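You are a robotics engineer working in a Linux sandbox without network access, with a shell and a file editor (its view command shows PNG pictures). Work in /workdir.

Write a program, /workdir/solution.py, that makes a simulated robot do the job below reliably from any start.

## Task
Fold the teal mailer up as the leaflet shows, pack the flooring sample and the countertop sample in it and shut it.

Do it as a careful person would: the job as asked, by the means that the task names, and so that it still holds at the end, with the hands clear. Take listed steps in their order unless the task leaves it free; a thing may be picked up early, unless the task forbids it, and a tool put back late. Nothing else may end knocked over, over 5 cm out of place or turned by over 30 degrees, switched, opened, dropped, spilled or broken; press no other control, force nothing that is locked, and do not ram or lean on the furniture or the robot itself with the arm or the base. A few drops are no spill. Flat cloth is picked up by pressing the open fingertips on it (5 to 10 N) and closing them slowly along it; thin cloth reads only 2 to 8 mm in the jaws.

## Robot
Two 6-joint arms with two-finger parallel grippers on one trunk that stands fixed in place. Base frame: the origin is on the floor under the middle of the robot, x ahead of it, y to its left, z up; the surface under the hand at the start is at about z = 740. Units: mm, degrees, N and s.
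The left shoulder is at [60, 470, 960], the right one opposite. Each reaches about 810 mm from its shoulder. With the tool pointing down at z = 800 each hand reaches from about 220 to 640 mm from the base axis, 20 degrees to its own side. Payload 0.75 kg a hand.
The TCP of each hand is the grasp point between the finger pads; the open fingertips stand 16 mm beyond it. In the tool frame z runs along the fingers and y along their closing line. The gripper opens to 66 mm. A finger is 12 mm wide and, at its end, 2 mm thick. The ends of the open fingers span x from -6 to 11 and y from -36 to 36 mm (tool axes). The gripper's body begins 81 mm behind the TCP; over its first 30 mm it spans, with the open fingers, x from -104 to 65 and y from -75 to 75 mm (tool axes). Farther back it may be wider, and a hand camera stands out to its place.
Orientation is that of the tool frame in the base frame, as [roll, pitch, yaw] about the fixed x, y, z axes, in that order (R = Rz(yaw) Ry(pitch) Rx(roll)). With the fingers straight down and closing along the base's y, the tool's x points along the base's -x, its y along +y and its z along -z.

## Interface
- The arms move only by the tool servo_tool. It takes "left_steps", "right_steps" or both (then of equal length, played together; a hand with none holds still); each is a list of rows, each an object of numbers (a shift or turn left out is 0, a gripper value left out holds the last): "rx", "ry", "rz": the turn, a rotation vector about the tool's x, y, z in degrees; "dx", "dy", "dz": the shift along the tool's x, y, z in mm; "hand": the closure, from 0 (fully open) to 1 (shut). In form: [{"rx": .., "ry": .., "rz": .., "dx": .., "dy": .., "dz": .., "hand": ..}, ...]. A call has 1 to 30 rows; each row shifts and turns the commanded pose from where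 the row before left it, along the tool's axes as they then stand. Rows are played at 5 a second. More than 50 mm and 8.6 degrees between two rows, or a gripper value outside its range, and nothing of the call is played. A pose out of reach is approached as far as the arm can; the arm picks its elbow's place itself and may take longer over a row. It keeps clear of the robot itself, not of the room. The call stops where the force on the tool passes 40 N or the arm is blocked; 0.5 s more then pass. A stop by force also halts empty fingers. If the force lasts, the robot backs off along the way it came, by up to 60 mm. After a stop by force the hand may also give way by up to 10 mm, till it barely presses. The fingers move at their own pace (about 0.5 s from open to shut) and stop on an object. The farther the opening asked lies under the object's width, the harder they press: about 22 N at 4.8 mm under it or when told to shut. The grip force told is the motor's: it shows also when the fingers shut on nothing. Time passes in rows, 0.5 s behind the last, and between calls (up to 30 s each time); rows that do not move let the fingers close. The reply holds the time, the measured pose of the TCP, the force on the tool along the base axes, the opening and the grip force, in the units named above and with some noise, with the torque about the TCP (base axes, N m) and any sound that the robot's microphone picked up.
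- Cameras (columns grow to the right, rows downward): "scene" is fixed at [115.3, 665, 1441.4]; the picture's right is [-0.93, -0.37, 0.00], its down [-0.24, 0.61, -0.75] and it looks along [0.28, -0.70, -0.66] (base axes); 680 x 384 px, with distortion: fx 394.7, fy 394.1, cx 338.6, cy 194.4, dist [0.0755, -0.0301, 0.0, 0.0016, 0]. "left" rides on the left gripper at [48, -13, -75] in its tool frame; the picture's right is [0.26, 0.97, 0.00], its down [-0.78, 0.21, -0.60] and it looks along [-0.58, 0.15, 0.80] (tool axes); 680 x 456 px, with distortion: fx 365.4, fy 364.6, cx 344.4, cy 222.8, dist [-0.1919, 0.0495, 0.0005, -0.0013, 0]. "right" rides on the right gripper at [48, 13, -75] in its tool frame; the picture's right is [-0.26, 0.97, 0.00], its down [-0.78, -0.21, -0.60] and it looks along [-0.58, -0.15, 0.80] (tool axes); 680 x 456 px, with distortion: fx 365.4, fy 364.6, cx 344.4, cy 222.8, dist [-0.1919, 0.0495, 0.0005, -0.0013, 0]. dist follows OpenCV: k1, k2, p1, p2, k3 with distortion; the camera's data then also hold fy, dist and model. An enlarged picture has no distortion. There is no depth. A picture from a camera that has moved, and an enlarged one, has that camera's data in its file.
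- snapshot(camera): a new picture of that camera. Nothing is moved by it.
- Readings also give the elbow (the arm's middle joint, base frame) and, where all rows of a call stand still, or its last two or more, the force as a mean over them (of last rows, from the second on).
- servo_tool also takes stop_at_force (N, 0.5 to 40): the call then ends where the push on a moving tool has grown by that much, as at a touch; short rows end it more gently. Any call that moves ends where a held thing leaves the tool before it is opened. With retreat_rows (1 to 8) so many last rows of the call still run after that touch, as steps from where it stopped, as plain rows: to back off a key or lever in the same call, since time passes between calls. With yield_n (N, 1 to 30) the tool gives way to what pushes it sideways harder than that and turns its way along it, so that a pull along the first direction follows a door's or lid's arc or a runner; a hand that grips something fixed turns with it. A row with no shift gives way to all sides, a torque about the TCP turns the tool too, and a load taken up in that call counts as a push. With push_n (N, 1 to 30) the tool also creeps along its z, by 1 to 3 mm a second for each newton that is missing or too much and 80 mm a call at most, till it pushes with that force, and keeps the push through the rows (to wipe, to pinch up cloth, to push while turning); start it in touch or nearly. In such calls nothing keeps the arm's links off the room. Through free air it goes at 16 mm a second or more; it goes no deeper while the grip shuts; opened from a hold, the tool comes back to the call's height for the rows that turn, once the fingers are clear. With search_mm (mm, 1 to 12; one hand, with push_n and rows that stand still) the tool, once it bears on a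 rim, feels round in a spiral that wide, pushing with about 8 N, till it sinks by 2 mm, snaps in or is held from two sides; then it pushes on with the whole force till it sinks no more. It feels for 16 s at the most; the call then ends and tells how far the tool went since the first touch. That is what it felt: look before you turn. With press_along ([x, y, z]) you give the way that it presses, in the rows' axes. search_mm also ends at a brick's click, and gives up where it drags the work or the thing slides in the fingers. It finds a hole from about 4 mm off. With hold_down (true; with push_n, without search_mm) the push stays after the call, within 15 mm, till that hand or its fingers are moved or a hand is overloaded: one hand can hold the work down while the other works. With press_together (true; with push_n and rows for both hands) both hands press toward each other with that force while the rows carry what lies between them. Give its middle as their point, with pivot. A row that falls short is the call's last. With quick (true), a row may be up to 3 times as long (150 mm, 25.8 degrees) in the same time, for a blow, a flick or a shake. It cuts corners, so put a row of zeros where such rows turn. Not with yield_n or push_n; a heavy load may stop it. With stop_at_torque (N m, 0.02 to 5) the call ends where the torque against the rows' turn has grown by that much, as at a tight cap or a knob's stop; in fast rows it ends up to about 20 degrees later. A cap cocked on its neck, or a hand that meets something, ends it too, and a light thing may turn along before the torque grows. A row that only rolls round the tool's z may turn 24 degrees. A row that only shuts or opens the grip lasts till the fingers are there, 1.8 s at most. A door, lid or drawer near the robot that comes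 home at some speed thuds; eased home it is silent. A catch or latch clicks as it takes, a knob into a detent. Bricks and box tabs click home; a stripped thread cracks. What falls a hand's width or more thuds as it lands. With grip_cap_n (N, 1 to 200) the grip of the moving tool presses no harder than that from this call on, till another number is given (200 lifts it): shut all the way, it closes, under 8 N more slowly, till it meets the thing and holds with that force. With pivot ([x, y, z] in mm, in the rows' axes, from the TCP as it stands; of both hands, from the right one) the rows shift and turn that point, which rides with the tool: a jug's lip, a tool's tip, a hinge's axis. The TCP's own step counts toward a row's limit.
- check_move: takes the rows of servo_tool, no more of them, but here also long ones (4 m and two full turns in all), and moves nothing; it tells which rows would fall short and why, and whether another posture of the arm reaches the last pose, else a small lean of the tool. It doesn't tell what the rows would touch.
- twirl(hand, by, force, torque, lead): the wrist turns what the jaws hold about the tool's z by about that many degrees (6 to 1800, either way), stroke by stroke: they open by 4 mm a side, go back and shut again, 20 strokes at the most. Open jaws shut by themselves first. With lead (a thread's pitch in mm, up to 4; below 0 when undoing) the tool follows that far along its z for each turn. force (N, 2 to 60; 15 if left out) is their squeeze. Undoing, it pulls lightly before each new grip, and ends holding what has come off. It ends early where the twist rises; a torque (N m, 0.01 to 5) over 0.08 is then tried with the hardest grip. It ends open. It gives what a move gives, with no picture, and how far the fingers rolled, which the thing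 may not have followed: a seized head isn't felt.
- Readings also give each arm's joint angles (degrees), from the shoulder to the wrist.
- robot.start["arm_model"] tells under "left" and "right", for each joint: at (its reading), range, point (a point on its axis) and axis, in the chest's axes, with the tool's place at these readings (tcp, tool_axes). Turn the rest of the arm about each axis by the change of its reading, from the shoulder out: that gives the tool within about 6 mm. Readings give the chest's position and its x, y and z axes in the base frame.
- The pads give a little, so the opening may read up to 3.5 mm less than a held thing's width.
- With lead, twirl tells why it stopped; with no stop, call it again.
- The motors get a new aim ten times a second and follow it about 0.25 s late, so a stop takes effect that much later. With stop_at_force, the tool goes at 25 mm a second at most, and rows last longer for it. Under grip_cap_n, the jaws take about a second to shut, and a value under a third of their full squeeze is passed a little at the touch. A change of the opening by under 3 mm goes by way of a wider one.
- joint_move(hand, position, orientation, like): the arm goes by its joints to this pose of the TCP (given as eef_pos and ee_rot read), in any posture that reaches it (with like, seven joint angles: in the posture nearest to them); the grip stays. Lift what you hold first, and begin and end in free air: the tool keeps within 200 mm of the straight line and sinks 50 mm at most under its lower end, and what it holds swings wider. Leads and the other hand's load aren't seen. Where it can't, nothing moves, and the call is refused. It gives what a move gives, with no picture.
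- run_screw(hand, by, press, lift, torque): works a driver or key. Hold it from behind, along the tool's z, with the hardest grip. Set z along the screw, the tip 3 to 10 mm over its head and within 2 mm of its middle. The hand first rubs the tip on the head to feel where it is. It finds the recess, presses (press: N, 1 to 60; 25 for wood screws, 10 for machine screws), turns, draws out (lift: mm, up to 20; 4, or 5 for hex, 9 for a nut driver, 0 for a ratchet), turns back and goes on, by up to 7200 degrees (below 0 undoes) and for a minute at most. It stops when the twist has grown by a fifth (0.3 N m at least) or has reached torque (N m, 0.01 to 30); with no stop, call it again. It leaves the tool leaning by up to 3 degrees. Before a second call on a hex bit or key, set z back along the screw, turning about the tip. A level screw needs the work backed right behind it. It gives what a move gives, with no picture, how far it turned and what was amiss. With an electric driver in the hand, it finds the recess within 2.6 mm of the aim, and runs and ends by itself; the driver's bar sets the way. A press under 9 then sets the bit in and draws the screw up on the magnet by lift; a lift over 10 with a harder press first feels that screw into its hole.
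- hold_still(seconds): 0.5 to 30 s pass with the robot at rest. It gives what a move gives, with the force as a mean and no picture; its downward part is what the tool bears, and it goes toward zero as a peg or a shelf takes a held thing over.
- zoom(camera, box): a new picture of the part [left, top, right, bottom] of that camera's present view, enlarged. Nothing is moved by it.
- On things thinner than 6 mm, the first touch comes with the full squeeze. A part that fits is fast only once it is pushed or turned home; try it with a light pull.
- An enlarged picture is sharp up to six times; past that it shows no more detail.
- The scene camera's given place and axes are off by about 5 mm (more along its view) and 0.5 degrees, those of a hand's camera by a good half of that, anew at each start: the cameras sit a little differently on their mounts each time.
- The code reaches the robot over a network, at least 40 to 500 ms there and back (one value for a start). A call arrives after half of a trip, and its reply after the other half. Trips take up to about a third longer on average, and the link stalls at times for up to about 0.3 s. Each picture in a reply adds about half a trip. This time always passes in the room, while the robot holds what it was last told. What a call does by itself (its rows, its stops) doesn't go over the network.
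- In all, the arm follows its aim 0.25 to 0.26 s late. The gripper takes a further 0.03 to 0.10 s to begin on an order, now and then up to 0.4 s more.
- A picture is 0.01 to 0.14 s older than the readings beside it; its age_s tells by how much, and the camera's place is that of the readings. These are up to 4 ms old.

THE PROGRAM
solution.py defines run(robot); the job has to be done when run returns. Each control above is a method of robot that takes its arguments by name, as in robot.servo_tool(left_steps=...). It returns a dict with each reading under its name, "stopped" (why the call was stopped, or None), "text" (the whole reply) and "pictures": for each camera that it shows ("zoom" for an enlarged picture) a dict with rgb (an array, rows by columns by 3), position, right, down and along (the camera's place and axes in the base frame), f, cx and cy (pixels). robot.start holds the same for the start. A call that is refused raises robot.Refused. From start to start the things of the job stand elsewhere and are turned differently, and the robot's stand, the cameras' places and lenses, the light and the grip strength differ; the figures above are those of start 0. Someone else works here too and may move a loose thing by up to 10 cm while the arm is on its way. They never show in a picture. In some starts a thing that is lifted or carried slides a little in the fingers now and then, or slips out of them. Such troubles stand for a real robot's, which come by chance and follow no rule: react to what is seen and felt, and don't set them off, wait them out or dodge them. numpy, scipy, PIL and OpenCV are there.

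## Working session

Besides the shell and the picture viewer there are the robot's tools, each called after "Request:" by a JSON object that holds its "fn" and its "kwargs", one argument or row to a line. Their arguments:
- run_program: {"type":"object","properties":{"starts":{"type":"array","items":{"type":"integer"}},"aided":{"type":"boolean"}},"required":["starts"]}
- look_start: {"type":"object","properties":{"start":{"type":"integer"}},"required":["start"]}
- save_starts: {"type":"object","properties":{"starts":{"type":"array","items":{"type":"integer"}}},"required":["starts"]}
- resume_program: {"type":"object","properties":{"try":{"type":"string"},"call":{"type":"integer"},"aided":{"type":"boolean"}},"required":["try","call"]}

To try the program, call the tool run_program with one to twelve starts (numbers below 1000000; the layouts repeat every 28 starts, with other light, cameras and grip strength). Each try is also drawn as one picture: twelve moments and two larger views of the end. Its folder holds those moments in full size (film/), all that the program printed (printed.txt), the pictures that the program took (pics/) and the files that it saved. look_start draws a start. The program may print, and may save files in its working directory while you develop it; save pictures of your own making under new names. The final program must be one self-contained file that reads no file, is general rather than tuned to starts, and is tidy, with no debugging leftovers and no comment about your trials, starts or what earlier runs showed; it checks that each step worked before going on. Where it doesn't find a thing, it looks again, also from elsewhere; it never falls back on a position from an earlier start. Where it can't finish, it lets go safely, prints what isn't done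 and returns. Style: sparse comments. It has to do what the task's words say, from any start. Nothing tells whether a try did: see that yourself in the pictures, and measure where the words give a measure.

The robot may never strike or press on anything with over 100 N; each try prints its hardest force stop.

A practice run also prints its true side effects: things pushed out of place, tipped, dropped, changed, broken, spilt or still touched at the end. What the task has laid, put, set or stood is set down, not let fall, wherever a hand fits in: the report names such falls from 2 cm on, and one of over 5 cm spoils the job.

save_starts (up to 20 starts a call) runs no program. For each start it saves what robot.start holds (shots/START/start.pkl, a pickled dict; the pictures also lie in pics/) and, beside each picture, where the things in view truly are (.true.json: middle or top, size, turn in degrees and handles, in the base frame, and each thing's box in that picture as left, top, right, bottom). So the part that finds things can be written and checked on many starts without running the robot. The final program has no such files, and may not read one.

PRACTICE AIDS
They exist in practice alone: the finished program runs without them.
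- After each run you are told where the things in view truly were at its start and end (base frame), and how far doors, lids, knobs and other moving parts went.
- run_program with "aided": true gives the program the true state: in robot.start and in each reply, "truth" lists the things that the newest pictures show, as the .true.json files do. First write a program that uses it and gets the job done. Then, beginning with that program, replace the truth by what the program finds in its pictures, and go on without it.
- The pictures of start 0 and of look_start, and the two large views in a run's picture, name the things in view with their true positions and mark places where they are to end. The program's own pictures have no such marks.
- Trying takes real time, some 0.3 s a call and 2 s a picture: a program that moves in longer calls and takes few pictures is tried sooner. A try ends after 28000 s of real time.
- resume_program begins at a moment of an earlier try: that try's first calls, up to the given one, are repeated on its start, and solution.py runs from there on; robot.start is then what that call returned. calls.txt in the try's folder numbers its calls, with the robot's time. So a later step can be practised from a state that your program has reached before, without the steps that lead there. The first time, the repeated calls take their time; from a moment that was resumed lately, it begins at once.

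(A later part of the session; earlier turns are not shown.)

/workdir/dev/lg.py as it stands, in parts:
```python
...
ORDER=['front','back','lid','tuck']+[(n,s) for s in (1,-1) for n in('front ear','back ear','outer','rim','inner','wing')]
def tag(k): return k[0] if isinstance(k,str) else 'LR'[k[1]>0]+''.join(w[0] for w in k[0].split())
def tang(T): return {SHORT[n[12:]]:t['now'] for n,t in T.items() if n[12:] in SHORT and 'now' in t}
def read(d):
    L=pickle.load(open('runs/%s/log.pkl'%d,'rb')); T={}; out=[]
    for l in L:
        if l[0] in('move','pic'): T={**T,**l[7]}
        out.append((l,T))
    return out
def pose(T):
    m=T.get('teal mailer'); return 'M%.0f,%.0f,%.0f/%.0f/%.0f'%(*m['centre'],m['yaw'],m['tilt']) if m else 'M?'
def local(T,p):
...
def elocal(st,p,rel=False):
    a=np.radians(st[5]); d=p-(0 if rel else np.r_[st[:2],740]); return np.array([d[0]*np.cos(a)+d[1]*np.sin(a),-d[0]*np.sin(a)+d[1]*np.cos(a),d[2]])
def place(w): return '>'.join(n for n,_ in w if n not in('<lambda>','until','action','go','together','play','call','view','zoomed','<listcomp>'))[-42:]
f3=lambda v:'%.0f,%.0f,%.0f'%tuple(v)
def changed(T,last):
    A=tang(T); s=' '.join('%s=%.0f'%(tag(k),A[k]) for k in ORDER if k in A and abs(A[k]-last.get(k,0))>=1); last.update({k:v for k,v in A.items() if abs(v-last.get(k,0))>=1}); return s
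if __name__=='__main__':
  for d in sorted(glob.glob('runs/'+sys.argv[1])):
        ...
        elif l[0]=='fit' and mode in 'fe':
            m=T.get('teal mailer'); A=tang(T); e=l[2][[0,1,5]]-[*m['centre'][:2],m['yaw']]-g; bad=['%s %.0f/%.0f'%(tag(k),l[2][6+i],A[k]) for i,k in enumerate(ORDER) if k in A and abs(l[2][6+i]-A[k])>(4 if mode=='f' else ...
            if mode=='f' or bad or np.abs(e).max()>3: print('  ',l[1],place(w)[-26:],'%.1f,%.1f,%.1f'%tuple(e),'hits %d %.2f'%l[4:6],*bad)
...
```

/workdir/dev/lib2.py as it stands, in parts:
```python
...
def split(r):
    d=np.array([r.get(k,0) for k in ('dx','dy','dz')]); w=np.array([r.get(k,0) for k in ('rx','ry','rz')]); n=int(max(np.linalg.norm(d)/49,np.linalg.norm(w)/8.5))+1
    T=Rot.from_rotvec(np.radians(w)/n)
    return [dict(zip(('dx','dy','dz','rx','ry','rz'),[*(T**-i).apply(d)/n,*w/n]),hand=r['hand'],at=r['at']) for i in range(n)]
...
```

```bash
cd /workdir && python3 - <<'E'
import sys; sys.argv=['x']
exec(open('dev/lg.py').read().split("if __name__")[0])
for d in ('082_start39','082_start43','082_start42','082_start44','082_start34'):
    R=read(d); n0=[l[1] for l,T in R if l[0]=='step' and l[2]==17][0]; last={}; print('==',d); pp=None
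    for l,T in R:
        if l[1]<n0: changed(T,last); continue
        if l[0]=='failed': print('  !!',l[2][:80])
        if l[0]=='fit' and d[-2:] in('39','43'):
            A=tang(T); m=T['teal mailer']; bad=['%s %.0f/%.0f'%(tag(k),l[2][6+i],A[k]) for i,k in enumerate(ORDER) if k in A and abs(l[2][6+i]-A[k])>12]; e=l[2][[0,1,5]]-[*m['centre'][:2],m['yaw']]
            if bad or l[5]<.75: print('   fit',l[1],f3(e),l[4],'%.2f'%l[5],*bad)
        if l[0]=='move':
            p=place(l[8]); c=changed(T,last)
            if (c or l[9]) and (d[-2:] in('39','43') or 'wait' in p or l[9]): print(l[1],p[-18:],*['%s(%s F%s g%.0f)'%('LR'[h>0],f3(elocal(l[6],a[0])),f3(elocal(l[6],a[4],1)),a[3]) for h,a in l[5].items() if h in l[4]],pose(T),c,(l[9] or '')[:50])
    print('end',changed(T,{})[:30])
E
```

```text
== 082_start39
710 shut>hold_rim>land L(-87,-3,69 F1,1,20 g0) M342,-1,742/-90/0 Lr=94 
713 push>push_lid_shut R(-13,3,144 F-10,7,1 g65) M341,0,742/-90/0 l=39 t=75 
714 sh_lid_shut>settle R(-13,2,145 F-10,6,-1 g65) M341,0,742/-90/0 l=37 
715 sh_lid_shut>settle R(-12,1,149 F0,0,-4 g65) M341,0,742/-90/0 l=35 
716 push>push_lid_shut R(-15,-9,111 F-0,-1,6 g44) M341,0,741/-90/0 l=61 t=82 
717 sh_lid_shut>settle R(-14,-8,113 F-10,4,0 g46) M341,0,741/-90/0 l=60 
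718 sh_lid_shut>settle R(-11,-5,117 F-10,3,-0 g46) M341,0,741/-90/0 l=57 t=84 
719 push>push_lid_shut R(-8,-10,75 F3,-1,9 g64) M341,0,741/-90/0 b=86 l=87 t=49 
720 push>push_lid_shut R(-8,-10,73 F-4,4,8 g64) M341,0,741/-90/0 l=88 t=42 
721 push>push_lid_shut R(-10,-27,73 F-7,9,1 g65) M341,0,741/-90/0 l=85 t=47 
722 push_lid_shut>land R(-10,-29,72 F2,4,10 g64) M341,0,741/-90/0 t=46 
723 push_lid_shut>land R(-10,-29,71 F7,-1,13 g64) M341,0,741/-90/0 t=40 
724 push_lid_shut>land R(-10,-29,71 F11,-1,17 g64) M341,0,741/-90/0 t=37 
725 push_lid_shut>land R(-10,-29,71 F13,-7,17 g64) M341,0,741/-90/0 l=86 t=34 
726 push_lid_shut>wait M341,1,741/-90/0 t=27 
727 shut>lift R(-14,-45,136 F1,-0,-3 g64) L(-88,-5,137 F1,-1,-4 g0) M340,2,741/-90/0 b=91 l=54 t=46 
   fit 731 -1,0,1 364 0.95 t 25/46
   fit 735 -1,0,1 379 0.91 t 15/46
   fit 739 -1,0,1 329 0.93 t 15/46
   fit 753 -0,-0,0 258 0.87 t 15/46
755 hut>bend_tuck>grip R(50,-64,140 F6,-5,7 g2) M341,2,742/-89/0 l=62 t=11 
756 shut>bend_tuck R(47,23,166 F6,-13,10 g2) M350,4,741/-84/0 b=85 l=14 t=92 
758 shut>bend_tuck R(124,33,187 F-3,5,-5 g30) M351,4,741/-84/0 l=31 t=43 
   fit 763 -0,2,0 438 0.92 Rw 0/99
   fit 767 -1,1,1 327 0.87 Rw 1/99
779 push>push_lid_shut R(-15,3,143 F-9,9,-0 g64) M351,4,741/-84/0 l=52 
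780 sh_lid_shut>settle R(-12,-2,146 F-10,8,-0 g64) M351,4,741/-84/0 l=51 
781 sh_lid_shut>settle R(-12,0,149 F9,-9,-1 g64) M351,4,741/-84/0 l=48 
782 push>push_lid_shut R(-15,-16,110 F0,-4,8 g48) M352,5,741/-83/0 l=66 t=80 
783 sh_lid_shut>settle R(-12,-5,113 F5,-7,-1 g48) M363,8,741/-76/0 l=65 
784 sh_lid_shut>settle R(-12,-2,119 F-0,-3,-2 g48) M364,9,741/-76/0 l=62 t=77 
785 push>push_lid_shut R(-9,-9,73 F-0,1,6 g66) M369,10,741/-73/0 l=90 t=39 
786 push>push_lid_shut R(-9,-10,73 F-9,9,1 g66) M369,10,741/-73/0 t=36 
787 push>push_lid_shut R(-11,-30,74 F-7,9,1 g66) M368,10,741/-73/0 b=87 l=88 
788 push_lid_shut>land R(-11,-31,72 F1,2,10 g66) M368,10,741/-73/0 t=29 
789 push_lid_shut>land R(-11,-31,71 F3,2,12 g66) M368,10,741/-73/0 l=90 t=23 
790 push_lid_shut>land R(-11,-31,71 F7,-1,14 g66) M368,10,741/-73/0 t=19 
791 push_lid_shut>land R(-11,-30,69 F7,-7,14 g66) M368,10,741/-73/0 l=92 t=5 
793 shut>lift R(-12,-30,137 F1,0,-5 g66) L(-87,-3,136 F-0,-0,-5 g0) M368,11,741/-73/0 l=60 t=25 
802 shut>hold_rim L(-131,-9,104 F0,1,3 g0) M368,11,741/-73/0 l=58 
815 shut>hold_rim>land L(-85,-5,67 F0,1,22 g0) M369,12,743/-72/1 Li=85 
822 hut>bend_tuck>grip R(50,-58,133 F2,-6,5 g2) M368,13,742/-72/0 l=59 
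823 shut>bend_tuck R(45,30,166 F3,-16,8 g2) M384,21,741/-63/0 b=85 l=21 t=84 Rw=96 
825 shut>bend_tuck R(126,39,189 F-1,10,-5 g30) M384,21,741/-63/0 l=38 t=34 Rw=98 
847 push>push_lid_shut R(-12,11,152 F-7,19,1 g64) M385,15,742/-62/1 l=48 
848 push>push_lid_shut R(-12,3,142 F-6,17,-0 g64) M385,15,742/-62/1 l=54 
849 sh_lid_shut>settle R(-12,-0,146 F-7,15,0 g64) M385,15,742/-62/0 l=52 
850 sh_lid_shut>settle R(-13,1,152 F1,-3,-4 g64) M385,15,742/-62/0 l=50 
851 push>push_lid_shut R(-14,-7,108 F-1,3,4 g47) M386,16,741/-61/0 l=72 t=37 
852 sh_lid_shut>settle R(-11,-5,112 F-3,4,-3 g47) M386,16,741/-61/0 l=70 
853 sh_lid_shut>settle R(-11,-5,118 F-5,15,0 g47) M386,16,741/-61/0 l=67 
854 push>push_lid_shut R(-10,-12,72 F-5,14,4 g65) M386,16,741/-61/0 l=92 t=18 
855 push>push_lid_shut R(-9,-14,73 F-5,15,1 g64) M385,16,741/-61/0 t=20 
856 push>push_lid_shut R(-10,-32,72 F-5,14,1 g65) M385,16,741/-61/0 l=90 t=29 
858 push_lid_shut>land R(-9,-32,71 F3,-3,11 g65) M385,16,741/-61/0 l=92 t=20 
859 push_lid_shut>land R(-9,-32,69 F6,-9,12 g64) M385,16,741/-61/0 l=93 t=11 
861 push_lid_shut>land R(-9,-31,69 F7,-16,16 g64) M385,17,741/-61/0 t=9 
863 shut>lift R(-10,-30,139 F-1,-1,-5 g65) L(-84,-5,136 F-1,2,-5 g0) M386,17,741/-61/0 l=59 t=28 
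891 hut>bend_tuck>grip R(50,-58,132 F-1,6,-0 g2) M385,18,742/-61/0 l=60 t=29 
892 shut>bend_tuck R(48,37,167 F0,-18,8 g2) M402,28,741/-52/0 l=18 t=87 Rw=96 
893 hut>bend_tuck>wait M403,28,741/-52/0 Lr=93 
894 shut>bend_tuck R(127,43,188 F-2,-15,3 g30) M403,28,742/-52/0 l=36 t=36 Rw=98 
   fit 899 -2,1,1 450 0.97 Rw 113/98
  !! an arm was stopped: out of reach
  !! an arm was stopped: out of reach
end f=88 b=85 l=36 t=36 Rfe=90 Rbe
== 082_start43
743 push>push_lid_shut R(-15,120,192 F-3,3,3 g66) M339,4,743/-91/1 l=-17 
744 push>push_lid_shut R(-16,7,169 F2,-0,12 g66) M339,4,742/-91/0 l=27 
745 sh_lid_shut>settle R(-17,-9,140 F-2,-3,9 g65) M366,12,741/-74/0 l=54 
747 push>push_lid_shut R(-8,-4,99 F3,-1,3 g47) M367,13,741/-73/0 b=87 l=74 Lw=102 
748 sh_lid_shut>settle R(-8,-4,108 F-8,7,-3 g47) M367,13,741/-73/0 l=69 Lw=100 
749 sh_lid_shut>settle R(-11,-4,117 F1,1,-5 g46) M367,13,741/-73/0 l=65 
750 push>push_lid_shut R(-12,-11,77 F1,-0,14 g65) M367,13,741/-73/0 l=87 t=44 Lr=95 Li=86 Lw=126 
751 push>push_lid_shut R(-12,-11,77 F-2,2,13 g65) M367,13,741/-73/0 t=43 
753 push_lid_shut>land R(-13,-24,77 F2,6,15 g66) M366,12,741/-74/0 t=41 
754 push_lid_shut>land R(-13,-24,76 F4,4,16 g66) M366,12,741/-74/0 t=40 
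755 push_lid_shut>land R(-12,-24,76 F12,-5,16 g66) M366,12,741/-74/0 l=88 t=38 Lw=130 
756 push_lid_shut>wait M366,12,741/-74/0 t=36 
757 shut>lift R(-16,-37,135 F1,1,-5 g66) L(-87,-3,137 F-1,-2,-4 g0) M365,11,742/-75/0 l=56 t=49 Lw=100 
   fit 761 -17,-3,-11 120 0.45 t 85/49 Rw -7/99
   fit 765 -0,1,1 325 0.94 t 85/49
   fit 769 -2,-0,0 202 0.95 t 85/49
   fit 782 -2,-2,-0 122 0.90 t 85/49
783 shut>bend_tuck R(56,-45,100 F16,-11,9 g65) M364,27,741/-77/0 l=54 Rw=104 Lfe=91 Lbe=91 Lw=103 
784 hut>bend_tuck>grip R(49,-48,99 F7,-6,6 g2) M366,28,741/-75/0 t=84 Rw=100 Lw=104 
785 shut>bend_tuck R(49,38,165 F4,-11,8 g2) M366,29,741/-75/0 b=85 l=1 t=108 Lw=100 
786 hut>bend_tuck>wait M367,29,741/-75/0 Lbe=90 
787 shut>bend_tuck R(125,41,186 F-2,9,-4 g30) M367,29,741/-75/0 l=16 t=63 
788 shut>lift L(-89,-7,137 F-1,1,-5 g0) M367,29,741/-75/0 l=15 Lw=101 
789 _at_lid>stand_back R(336,-75,212 F2,8,1 g64) L(-312,94,217 F1,-0,-4 g66) M367,29,741/-75/0 l=16 Lw=100 
793 g>slide>hold_front L(-21,-59,136 F-7,-1,0 g42) M386,2,741/-75/0 l=21 t=64 
   fit 796 -7,22,1 223 0.61
  !! the mailer was moved
797 g>withdraw>release L(-69,-71,184 F4,1,-3 g66) M391,3,741/-77/0 l=19 Lfe=90 
807 g>slide>hold_front L(-12,-61,46 F-9,-4,3 g43) M449,-20,741/-84/0 l=50 t=82 
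808 >hold_front>settle L(-8,-58,52 F0,1,-3 g43) M452,-22,741/-85/0 l=46 t=78 
809 de>hold_front>grip L(-6,-58,54 F0,-0,-3 g0) M452,-23,741/-85/0 t=77 
810 e>hold_front>press L(-17,-65,29 F-1,-1,2 g0) M456,-22,741/-87/0 l=56 t=80 
812 >bring>slide>carry L(-38,-113,53 F10,4,-3 g0) M457,-23,741/-87/0 l=27 t=64 
   fit 820 -116,26,-4 24 0.08
821 g>slide>hold_front L(-21,-59,135 F-9,-7,-0 g42) M469,-36,741/-87/0 l=22 
825 g>slide>hold_front L(-11,-60,47 F-11,-7,3 g42) M515,-53,741/-95/0 l=50 t=82 
826 >hold_front>settle L(-9,-58,50 F-11,-7,2 g42) M517,-54,741/-96/0 l=48 t=80 
828 e>hold_front>press L(-19,-66,23 F1,1,3 g0) M521,-54,741/-99/0 l=59 
830 >bring>slide>carry L(-53,-186,50 F8,5,-4 g0) M522,-54,741/-99/0 t=64 
835 t>bring>slide>rest R(256,-17,164 F-0,0,-0 g64) L(-262,-21,168 F5,4,-2 g65) M522,-54,741/-99/0 l=27 
   fit 838 -180,55,9 2 0.01
   fit 838 -300,-49,14 0 0.00
   fit 841 -180,54,9 2 0.01
   fit 841 -300,-58,14 0 0.00
  !! the mailer was lost from sight
   fit 845 -180,54,9 2 0.01
   fit 845 -300,-58,14 0 0.00
   fit 848 -180,54,9 2 0.01
   fit 848 -300,-58,14 0 0.00
  !! the mailer was lost from sight
   fit 852 -180,55,9 2 0.01
   fit 852 -300,-57,14 0 0.00
   fit 855 -180,55,9 2 0.01
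   fit 855 -300,-57,14 0 0.00
  !! the mailer was lost from sight
end f=87 b=85 l=27 t=64 Rfe=90 Rbe
== 082_start42
844 push>push_lid_shut R(-13,-9,115 F3,-4,1 g49) M345,2,741/-89/0 l=49 t=107 stopped in row 14 (right hand): the held thing lef
end f=91 b=89 l=92 t=87 Rfe=90 Rbe
== 082_start44
789 push>push_lid_shut R(-14,-12,113 F2,-2,0 g46) M334,5,741/-91/0 l=56 t=104 stopped in row 14 (right hand): the held thing lef
end f=91 b=89 l=93 t=86 Rfe=90 Rbe
== 082_start34
797 push_lid_shut>wait M336,4,741/-90/0 t=32 
end f=91 b=89 l=93 t=86 Rfe=90 Rbe
```

```bash
cd /workdir && python3 - <<'E'
import sys; sys.argv=['x']
exec(open('dev/lg.py').read().split("if __name__")[0])
H={}; G={}
for d in sorted(glob.glob('runs/08[12]*')):
    d=d[5:]; w=[]
    for l,T in read(d):
        if l[0] in('move','pic'): w=l[8]
        if l[0]=='fit': H.setdefault(place(w)[-36:],[]).append((l[4],l[5]))
        if l[0]=='move' and place(w).endswith('grip'):
            for h in l[4]: G.setdefault(place(w).split('>')[-2],[]).append(l[5][h][3])
for k,v in H.items():
    v=np.array(v)
    if v[:,0].min()<130 or v[:,1].min()<.75: print(k,len(v),np.sort(v[:,0])[:4],np.sort(v[:,1])[:4].round(2))
for k,v in G.items(): print(k,len(v),np.sort(v)[:6],max(v))
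E
```

```text
fold_back_ear>fold>look 38 [118. 125. 138. 150.] [0.86 0.9  0.93 0.93]
raise_back_wall>stands>look 20 [30. 30. 89. 97.] [0.87 0.88 0.88 0.9 ]
t_side>hold_upright>still_there>look 17 [108. 126. 135. 136.] [0.94 0.94 0.95 0.95]
pack>lay_in>look 33 [ 90. 156. 156. 157.] [0.79 0.89 0.89 0.95]
shut>done>look_at_lid>look 29 [ 51.  94. 223. 264.] [0.13 0.27 0.89 0.9 ]
fold_front>look 10 [341. 380. 385. 392.] [0.63 0.85 0.89 0.9 ]
shut>look 16 [0. 0. 2. 2.] [0.   0.   0.01 0.01]
shut>bend_tuck>still_there>look 15 [122. 149. 151. 151.] [0.62 0.63 0.72 0.74]
shut>is_shut>look_at_lid>look 21 [120. 325. 343. 344.] [0.45 0.91 0.93 0.93]
ng>slide>hold_front>still_there>look 4 [223. 288. 353. 365.] [0.61 0.97 0.98 0.98]
shut>bring>look 5 [0. 0. 2. 2.] [0.   0.   0.01 0.01]
shut>bring>slide>look 6 [0. 0. 2. 2.] [0.   0.   0.01 0.01]
grasp 52 [46.8 46.8 46.8 46.9 46.9 46.9] 52.5
pry 98 [65.4 65.5 65.5 65.6 65.6 65.6] 66.4
hold_upright 62 [1.5 1.6 1.6 1.7 1.7 1.7] 8.8
hold_front 109 [0.  0.1 1.6 1.6 1.7 1.7] 2.7
haul_back_wall 19 [1.7 1.8 1.8 1.8 1.8 1.8] 2.3
bend_tuck 29 [0.1 1.6 1.7 1.7 1.7 1.8] 4.3
```

```bash
cd /workdir && cat dev/ed.py && cat dev/dry2.py | head -60 && cat dev/dry3.py
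```

```text
def sub(f,old,new,count=1):
    s=open(f).read(); assert s.count(old)>=1,(f,old); assert count!=1 or s.count(old)==1,('many',old); open(f,'w').write(s.replace(old,new))
def between(f,a,b,new):
    s=open(f).read(); i=s.index(a); j=s.index(b,i); open(f,'w').write(s[:i]+new+s[j:])
A='src/a_arms.py'; B='src/b_vision.py'; C='src/c_sight.py'; D='src/d_job.py'
"""python3 dev/dry2.py [start]: run solution.py on a kinematic fake; prints the least margins per step"""
import sys,pickle,numpy as np,builtins
sys.path.insert(0,'.'); import solution as S
from scipy.spatial.transform import Rotation as Rot
st=pickle.load(open('shots/%s/start.pkl'%(sys.argv[1:] or ['4'])[0],'rb'))
RANGE={s:np.delete(np.array(st['arm_model'][h]['range']),2,0) for s,h in S.NAME.items()}
def grid(x,y,z): return np.array([[a,b,c] for a in np.linspace(*x) for b in np.linspace(*y) for c in np.linspace(*z)])
BODY=np.r_[grid((-18,21,3),(-75,75,9),(-105,-72,3)),grid((-104,-38,4),(-25,25,3),(-140,-100,2)),grid((40,65,2),(-10,10,2),(-92,-68,2)),grid((-40,40,3),(-35,35,3),(-230,-111,5))]
FING=np.array([[x*t+5.5*(1-t),s*(33+30*t),16-68*t] for t in np.linspace(0,1,8) for x in(-25,31) for s in(1,-1)])
LIM=dict(reach=25,dq=5,lim=12,q5=15,low=35,plate=20,hands=35,row=0,far=20)
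class Fake:
    class Refused(Exception): pass
    def __init__(s): s.start=dict(st); s.cmd=None; s.m={}; s.t=0; s.t0=0; s.cap=False
    def note(s,k,v):
        if v<s.m.get(k,(1e9,))[0]: s.m[k]=(v,'%s:%d'%([('top',0)]+[w for w in spy.where() if w[1]>LINE and w[0] not in('call','<lambda>','servo_tool')])[-1])
    def attach(s):
        if s.cmd is None: A=spy.job.arms; s.cmd={k:A[k].command[:2] for k in S.NAME}; s.q={k:A[k].q.copy() for k in S.NAME}; s.g={k:0 for k in S.NAME}
    def reply(s):
        if spy.job is None: return dict(pictures=st['pictures'])
        s.attach(); r=dict(heard='click',t=s.t,stopped=None,text='t:',pictures={**st['pictures'],'zoom':st['pictures']['scene']})
        for k,h in S.NAME.items():
            p,R=S.forward(k,s.q[k]); r[h+'_eef_pos']=p; r[h+'_ee_rot']=Rot.from_matrix(R).as_euler('xyz',degrees=True); r[h+'_joint angles']=np.insert(s.q[k],2,0); r[h+'_contact_force']=np.zeros(3); r[h+'_finger_gap']=66*(1-s.g[k]) if s.g[k]<1 else 60. if s.cap else 49. if any(w[0] in('pack','make_room') for w in spy.where()) else 6.
        return r
    def servo_tool(s,left_steps=None,right_steps=None,**kw):
        s.attach(); s.cap=kw.get('grip_cap_n',1 if s.cap else 200)<20; W={k:w for k,w in ((-1,left_steps),(1,right_steps)) if w}; s.t+=.7
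        for i in range(len(next(iter(W.values())))):
            s.t+=.2
            for k,w in W.items():
                h=S.NAME[k][0]; r=w[i]; p,R=s.cmd[k]; d=np.array([r[x] for x in ('dx','dy','dz')]); t=np.array([r[x] for x in ('rx','ry','rz')])
                s.note('row',min(50-np.linalg.norm(d),(8.6-np.linalg.norm(t))*5))
                p=p+R@d; R=R@S.turn(t); s.cmd[k]=(p,R); s.g[k]=r['hand']; a=spy.job.arms[k]
                s.note(h+'reach',603-np.linalg.norm(p-R[:,2]*199.8-S.shoulder(k)))
                q=S.inverse(k,p,R,s.q[k]); s.note(h+'dq',25-np.abs(q-s.q[k]).max()); lim=np.minimum(q-RANGE[k][:,0],RANGE[k][:,1]-q); s.note(h+'lim%d'%(lim.argmin()+1),lim.min()); s.note(h+'q5',abs(q[4]))
                g=S.gravity(q); q=q+S.SAG*g-a.slack*(S.FRICTION+.1*abs(g))-a.load; P,Q=a.pose(q)
                H=809 if k<0 and any(w[0]=='hold_rim' for w in spy.where()) else 740
                if P[2]<H: q=a.joints(P+[0,0,H-P[2]],Q,q)
                s.q[k]=q
            B={}
            for k in S.NAME:
                h=S.NAME[k][0]; p,R=S.forward(k,s.q[k]); B[k]=p+BODY@R.T; s.note(h+'far',610-(B[k][:,0]-.25*(B[k][:,2]-740)).max())
                s.note(h+'low',B[k][:,2].min()-740); p,R=s.cmd[k]; K=p+np.r_[BODY,FING]@R.T; s.note(h+"plate",np.maximum(K[:,0]-175,K[:,2]-830).min())
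            s.note('hands',np.linalg.norm(B[1][:,None]-B[-1],axis=2).min())
        return s.reply()
    def joint_move(s,**k): return s.reply()
    def hold_still(s,seconds): s.t+=seconds; return s.reply()
    def zoom(s,**k): return s.reply()
    snapshot=zoom
    def failed(s,why): builtins.print('   Failed:',why,spy.where()[-4:])
    def report(s,name):
        builtins.print(name,'..%d %.0fs'%(spy.n,s.t-s.t0),' '.join('%s=%.0f@%s'%(k,*v) for k,v in s.m.items() if v[0]<[x for j,x in LIM.items() if j in k][0])); s.m={}; s.t0=s.t

import json,glob
T={}
for p in glob.glob('shots/%s/pics/*.true.json'%(sys.argv[1:] or ['4'])[0]):
    t=json.load(open(p)); T.update({x['name']:x for x in (t if isinstance(t,list) else t.get('things',t))})
LINE=S.Sight.__init__.__code__.co_firstlineno
def look(s,*guesses):
    for g in guesses: s.state=S.bent(s.state,g[0])
    return 0
def calibrate(s):
"""python3 dev/dry2.py [start]: run solution.py on a kinematic fake; prints the least margins per step"""
import sys,pickle,numpy as np,builtins
sys.path.insert(0,'.'); import solution as S
from scipy.spatial.transform import Rotation as Rot
st=pickle.load(open('shots/%s/start.pkl'%(sys.argv[1:] or ['4'])[0],'rb'))
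RANGE={s:np.delete(np.array(st['arm_model'][h]['range']),2,0) for s,h in S.NAME.items()}
def grid(x,y,z): return np.array([[a,b,c] for a in np.linspace(*x) for b in np.linspace(*y) for c in np.linspace(*z)])
BODY=np.r_[grid((-18,21,3),(-75,75,9),(-105,-72,3)),grid((-104,-38,4),(-25,25,3),(-140,-100,2)),grid((40,65,2),(-10,10,2),(-92,-68,2)),grid((-40,40,3),(-35,35,3),(-230,-111,5))]
FING=np.array([[x*t+5.5*(1-t),s*(33+30*t),16-68*t] for t in np.linspace(0,1,8) for x in(-25,31) for s in(1,-1)])
LIM=dict(reach=25,dq=5,lim=12,q5=15,low=35,plate=20,hands=35,row=0,far=20)
class Fake:
    class Refused(Exception): pass
    def __init__(s): s.start=dict(st); s.cmd=None; s.m={}; s.t=0; s.t0=0; s.cap=False
    def note(s,k,v):
        if v<s.m.get(k,(1e9,))[0]: s.m[k]=(v,'%s:%d'%([('top',0)]+[w for w in spy.where() if w[1]>LINE and w[0] not in('call','<lambda>','servo_tool')])[-1])
    def attach(s):
        if s.cmd is None: A=spy.job.arms; s.cmd={k:A[k].command[:2] for k in S.NAME}; s.q={k:A[k].q.copy() for k in S.NAME}; s.g={k:0 for k in S.NAME}
    def reply(s):
        if spy.job is None: return dict(pictures=st['pictures'])
        s.attach(); r=dict(heard='click',t=s.t,stopped=None,text='t:',pictures={**st['pictures'],'zoom':st['pictures']['scene']})
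        for k,h in S.NAME.items():
            p,R=S.forward(k,s.q[k]); r[h+'_eef_pos']=p; r[h+'_ee_rot']=Rot.from_matrix(R).as_euler('xyz',degrees=True); r[h+'_joint angles']=np.insert(s.q[k],2,0); r[h+'_contact_force']=np.zeros(3); r[h+'_finger_gap']=66*(1-s.g[k]) if s.g[k]<1 else 60. if s.cap else 49. if any(w[0] in('pack','make_room') for w in spy.where()) else 6.
        return r
    def servo_tool(s,left_steps=None,right_steps=None,**kw):
        s.attach(); s.cap=kw.get('grip_cap_n',1 if s.cap else 200)<20; W={k:w for k,w in ((-1,left_steps),(1,right_steps)) if w}; s.t+=.7
        for i in range(len(next(iter(W.values())))):
            s.t+=.2
            for k,w in W.items():
                h=S.NAME[k][0]; r=w[i]; p,R=s.cmd[k]; d=np.array([r[x] for x in ('dx','dy','dz')]); t=np.array([r[x] for x in ('rx','ry','rz')])
                s.note('row',min(50-np.linalg.norm(d),(8.6-np.linalg.norm(t))*5))
                p=p+R@d; R=R@S.turn(t); s.cmd[k]=(p,R); s.g[k]=r['hand']; a=spy.job.arms[k]
                s.note(h+'reach',603-np.linalg.norm(p-R[:,2]*199.8-S.shoulder(k)))
                q=S.inverse(k,p,R,s.q[k]); s.note(h+'dq',25-np.abs(q-s.q[k]).max()); lim=np.minimum(q-RANGE[k][:,0],RANGE[k][:,1]-q); s.note(h+'lim%d'%(lim.argmin()+1),lim.min()); s.note(h+'q5',abs(q[4]))
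                g=S.gravity(q); q=q+S.SAG*g-a.slack*(S.FRICTION+.1*abs(g))-a.load; P,Q=a.pose(q)
                H=809 if k<0 and any(w[0]=='hold_rim' for w in spy.where()) else 740
                if P[2]<H: q=a.joints(P+[0,0,H-P[2]],Q,q)
                s.q[k]=q
            B={}
            for k in S.NAME:
                h=S.NAME[k][0]; p,R=S.forward(k,s.q[k]); B[k]=p+BODY@R.T; s.note(h+'far',610-(B[k][:,0]-.25*(B[k][:,2]-740)).max())
                s.note(h+'low',B[k][:,2].min()-740); p,R=s.cmd[k]; K=p+np.r_[BODY,FING]@R.T; s.note(h+"plate",np.maximum(K[:,0]-175,K[:,2]-830).min())
            s.note('hands',np.linalg.norm(B[1][:,None]-B[-1],axis=2).min())
        return s.reply()
    def joint_move(s,**k): return s.reply()
    def hold_still(s,seconds): s.t+=seconds; return s.reply()
    def zoom(s,**k): return s.reply()
    snapshot=zoom
    def failed(s,why): builtins.print('   Failed:',why,spy.where()[-4:])
    def report(s,name):
        builtins.print(name,'..%d %.0fs'%(spy.n,s.t-s.t0),' '.join('%s=%.0f@%s'%(k,*v) for k,v in s.m.items() if v[0]<[x for j,x in LIM.items() if j in k][0])); s.m={}; s.t0=s.t

import json,glob
T={}
for p in glob.glob('shots/%s/pics/*.true.json'%(sys.argv[1:] or ['4'])[0]):
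    t=json.load(open(p)); T.update({x['name']:x for x in (t if isinstance(t,list) else t.get('things',t))})
LINE=S.Sight.__init__.__code__.co_firstlineno
def look(s,*guesses):
    for g in guesses: s.state=S.bent(s.state,g[0])
    return 0
def calibrate(s):
    m=T['teal mailer']; s.state[[0,1,5]]=*m['centre'][:2],m['yaw']; s.rest(-1,1); s.tour()
S.Sight.outline=lambda s,v:S.Fit(s.state,0,0,0); S.Sight.look=look; S.Sight.calibrate=calibrate; S.Sight.view=lambda s,c:getattr(s,'scene',None) or S.View(st['pictures']['scene'],s.arms,0,np.zeros(6)); S.Sight.zoomed=lambda *a:None
S.search=lambda shape,*a:np.r_[T[shape.name]['centre'][:2],740,0,0,T[shape.name]['yaw']]
S.Sight.fit_sample=lambda s,shape,v,state,**k:state

f=Fake(); spy=S.Spy(f); S.DRY=f; S.SPY.append(spy); j=spy.job=S.Job(spy)
side90={(n,s):90 for n in('front ear','back ear','outer','rim','inner') for s in(1,-1)}
for x,y,a in ((340,0,-90),(317,2,-95),(317,-10,-85),(355,15,-78),(345,-15,-100)):
    j.state=S.bent(np.r_[x,y,740,0,0,a,np.zeros(16)],{**side90,'front':89,'back':85,'lid':54,'tuck':55}); j.stand_back(1,-1); f.m={}
    j.hold_rim(); j.bend_tuck(108,90,50); j.arms.lift(-1,height=140); j.stand_back(1,-1); f.report('retry %s'%((x,y,a),)); j.square_up(); f.report('  square')
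```

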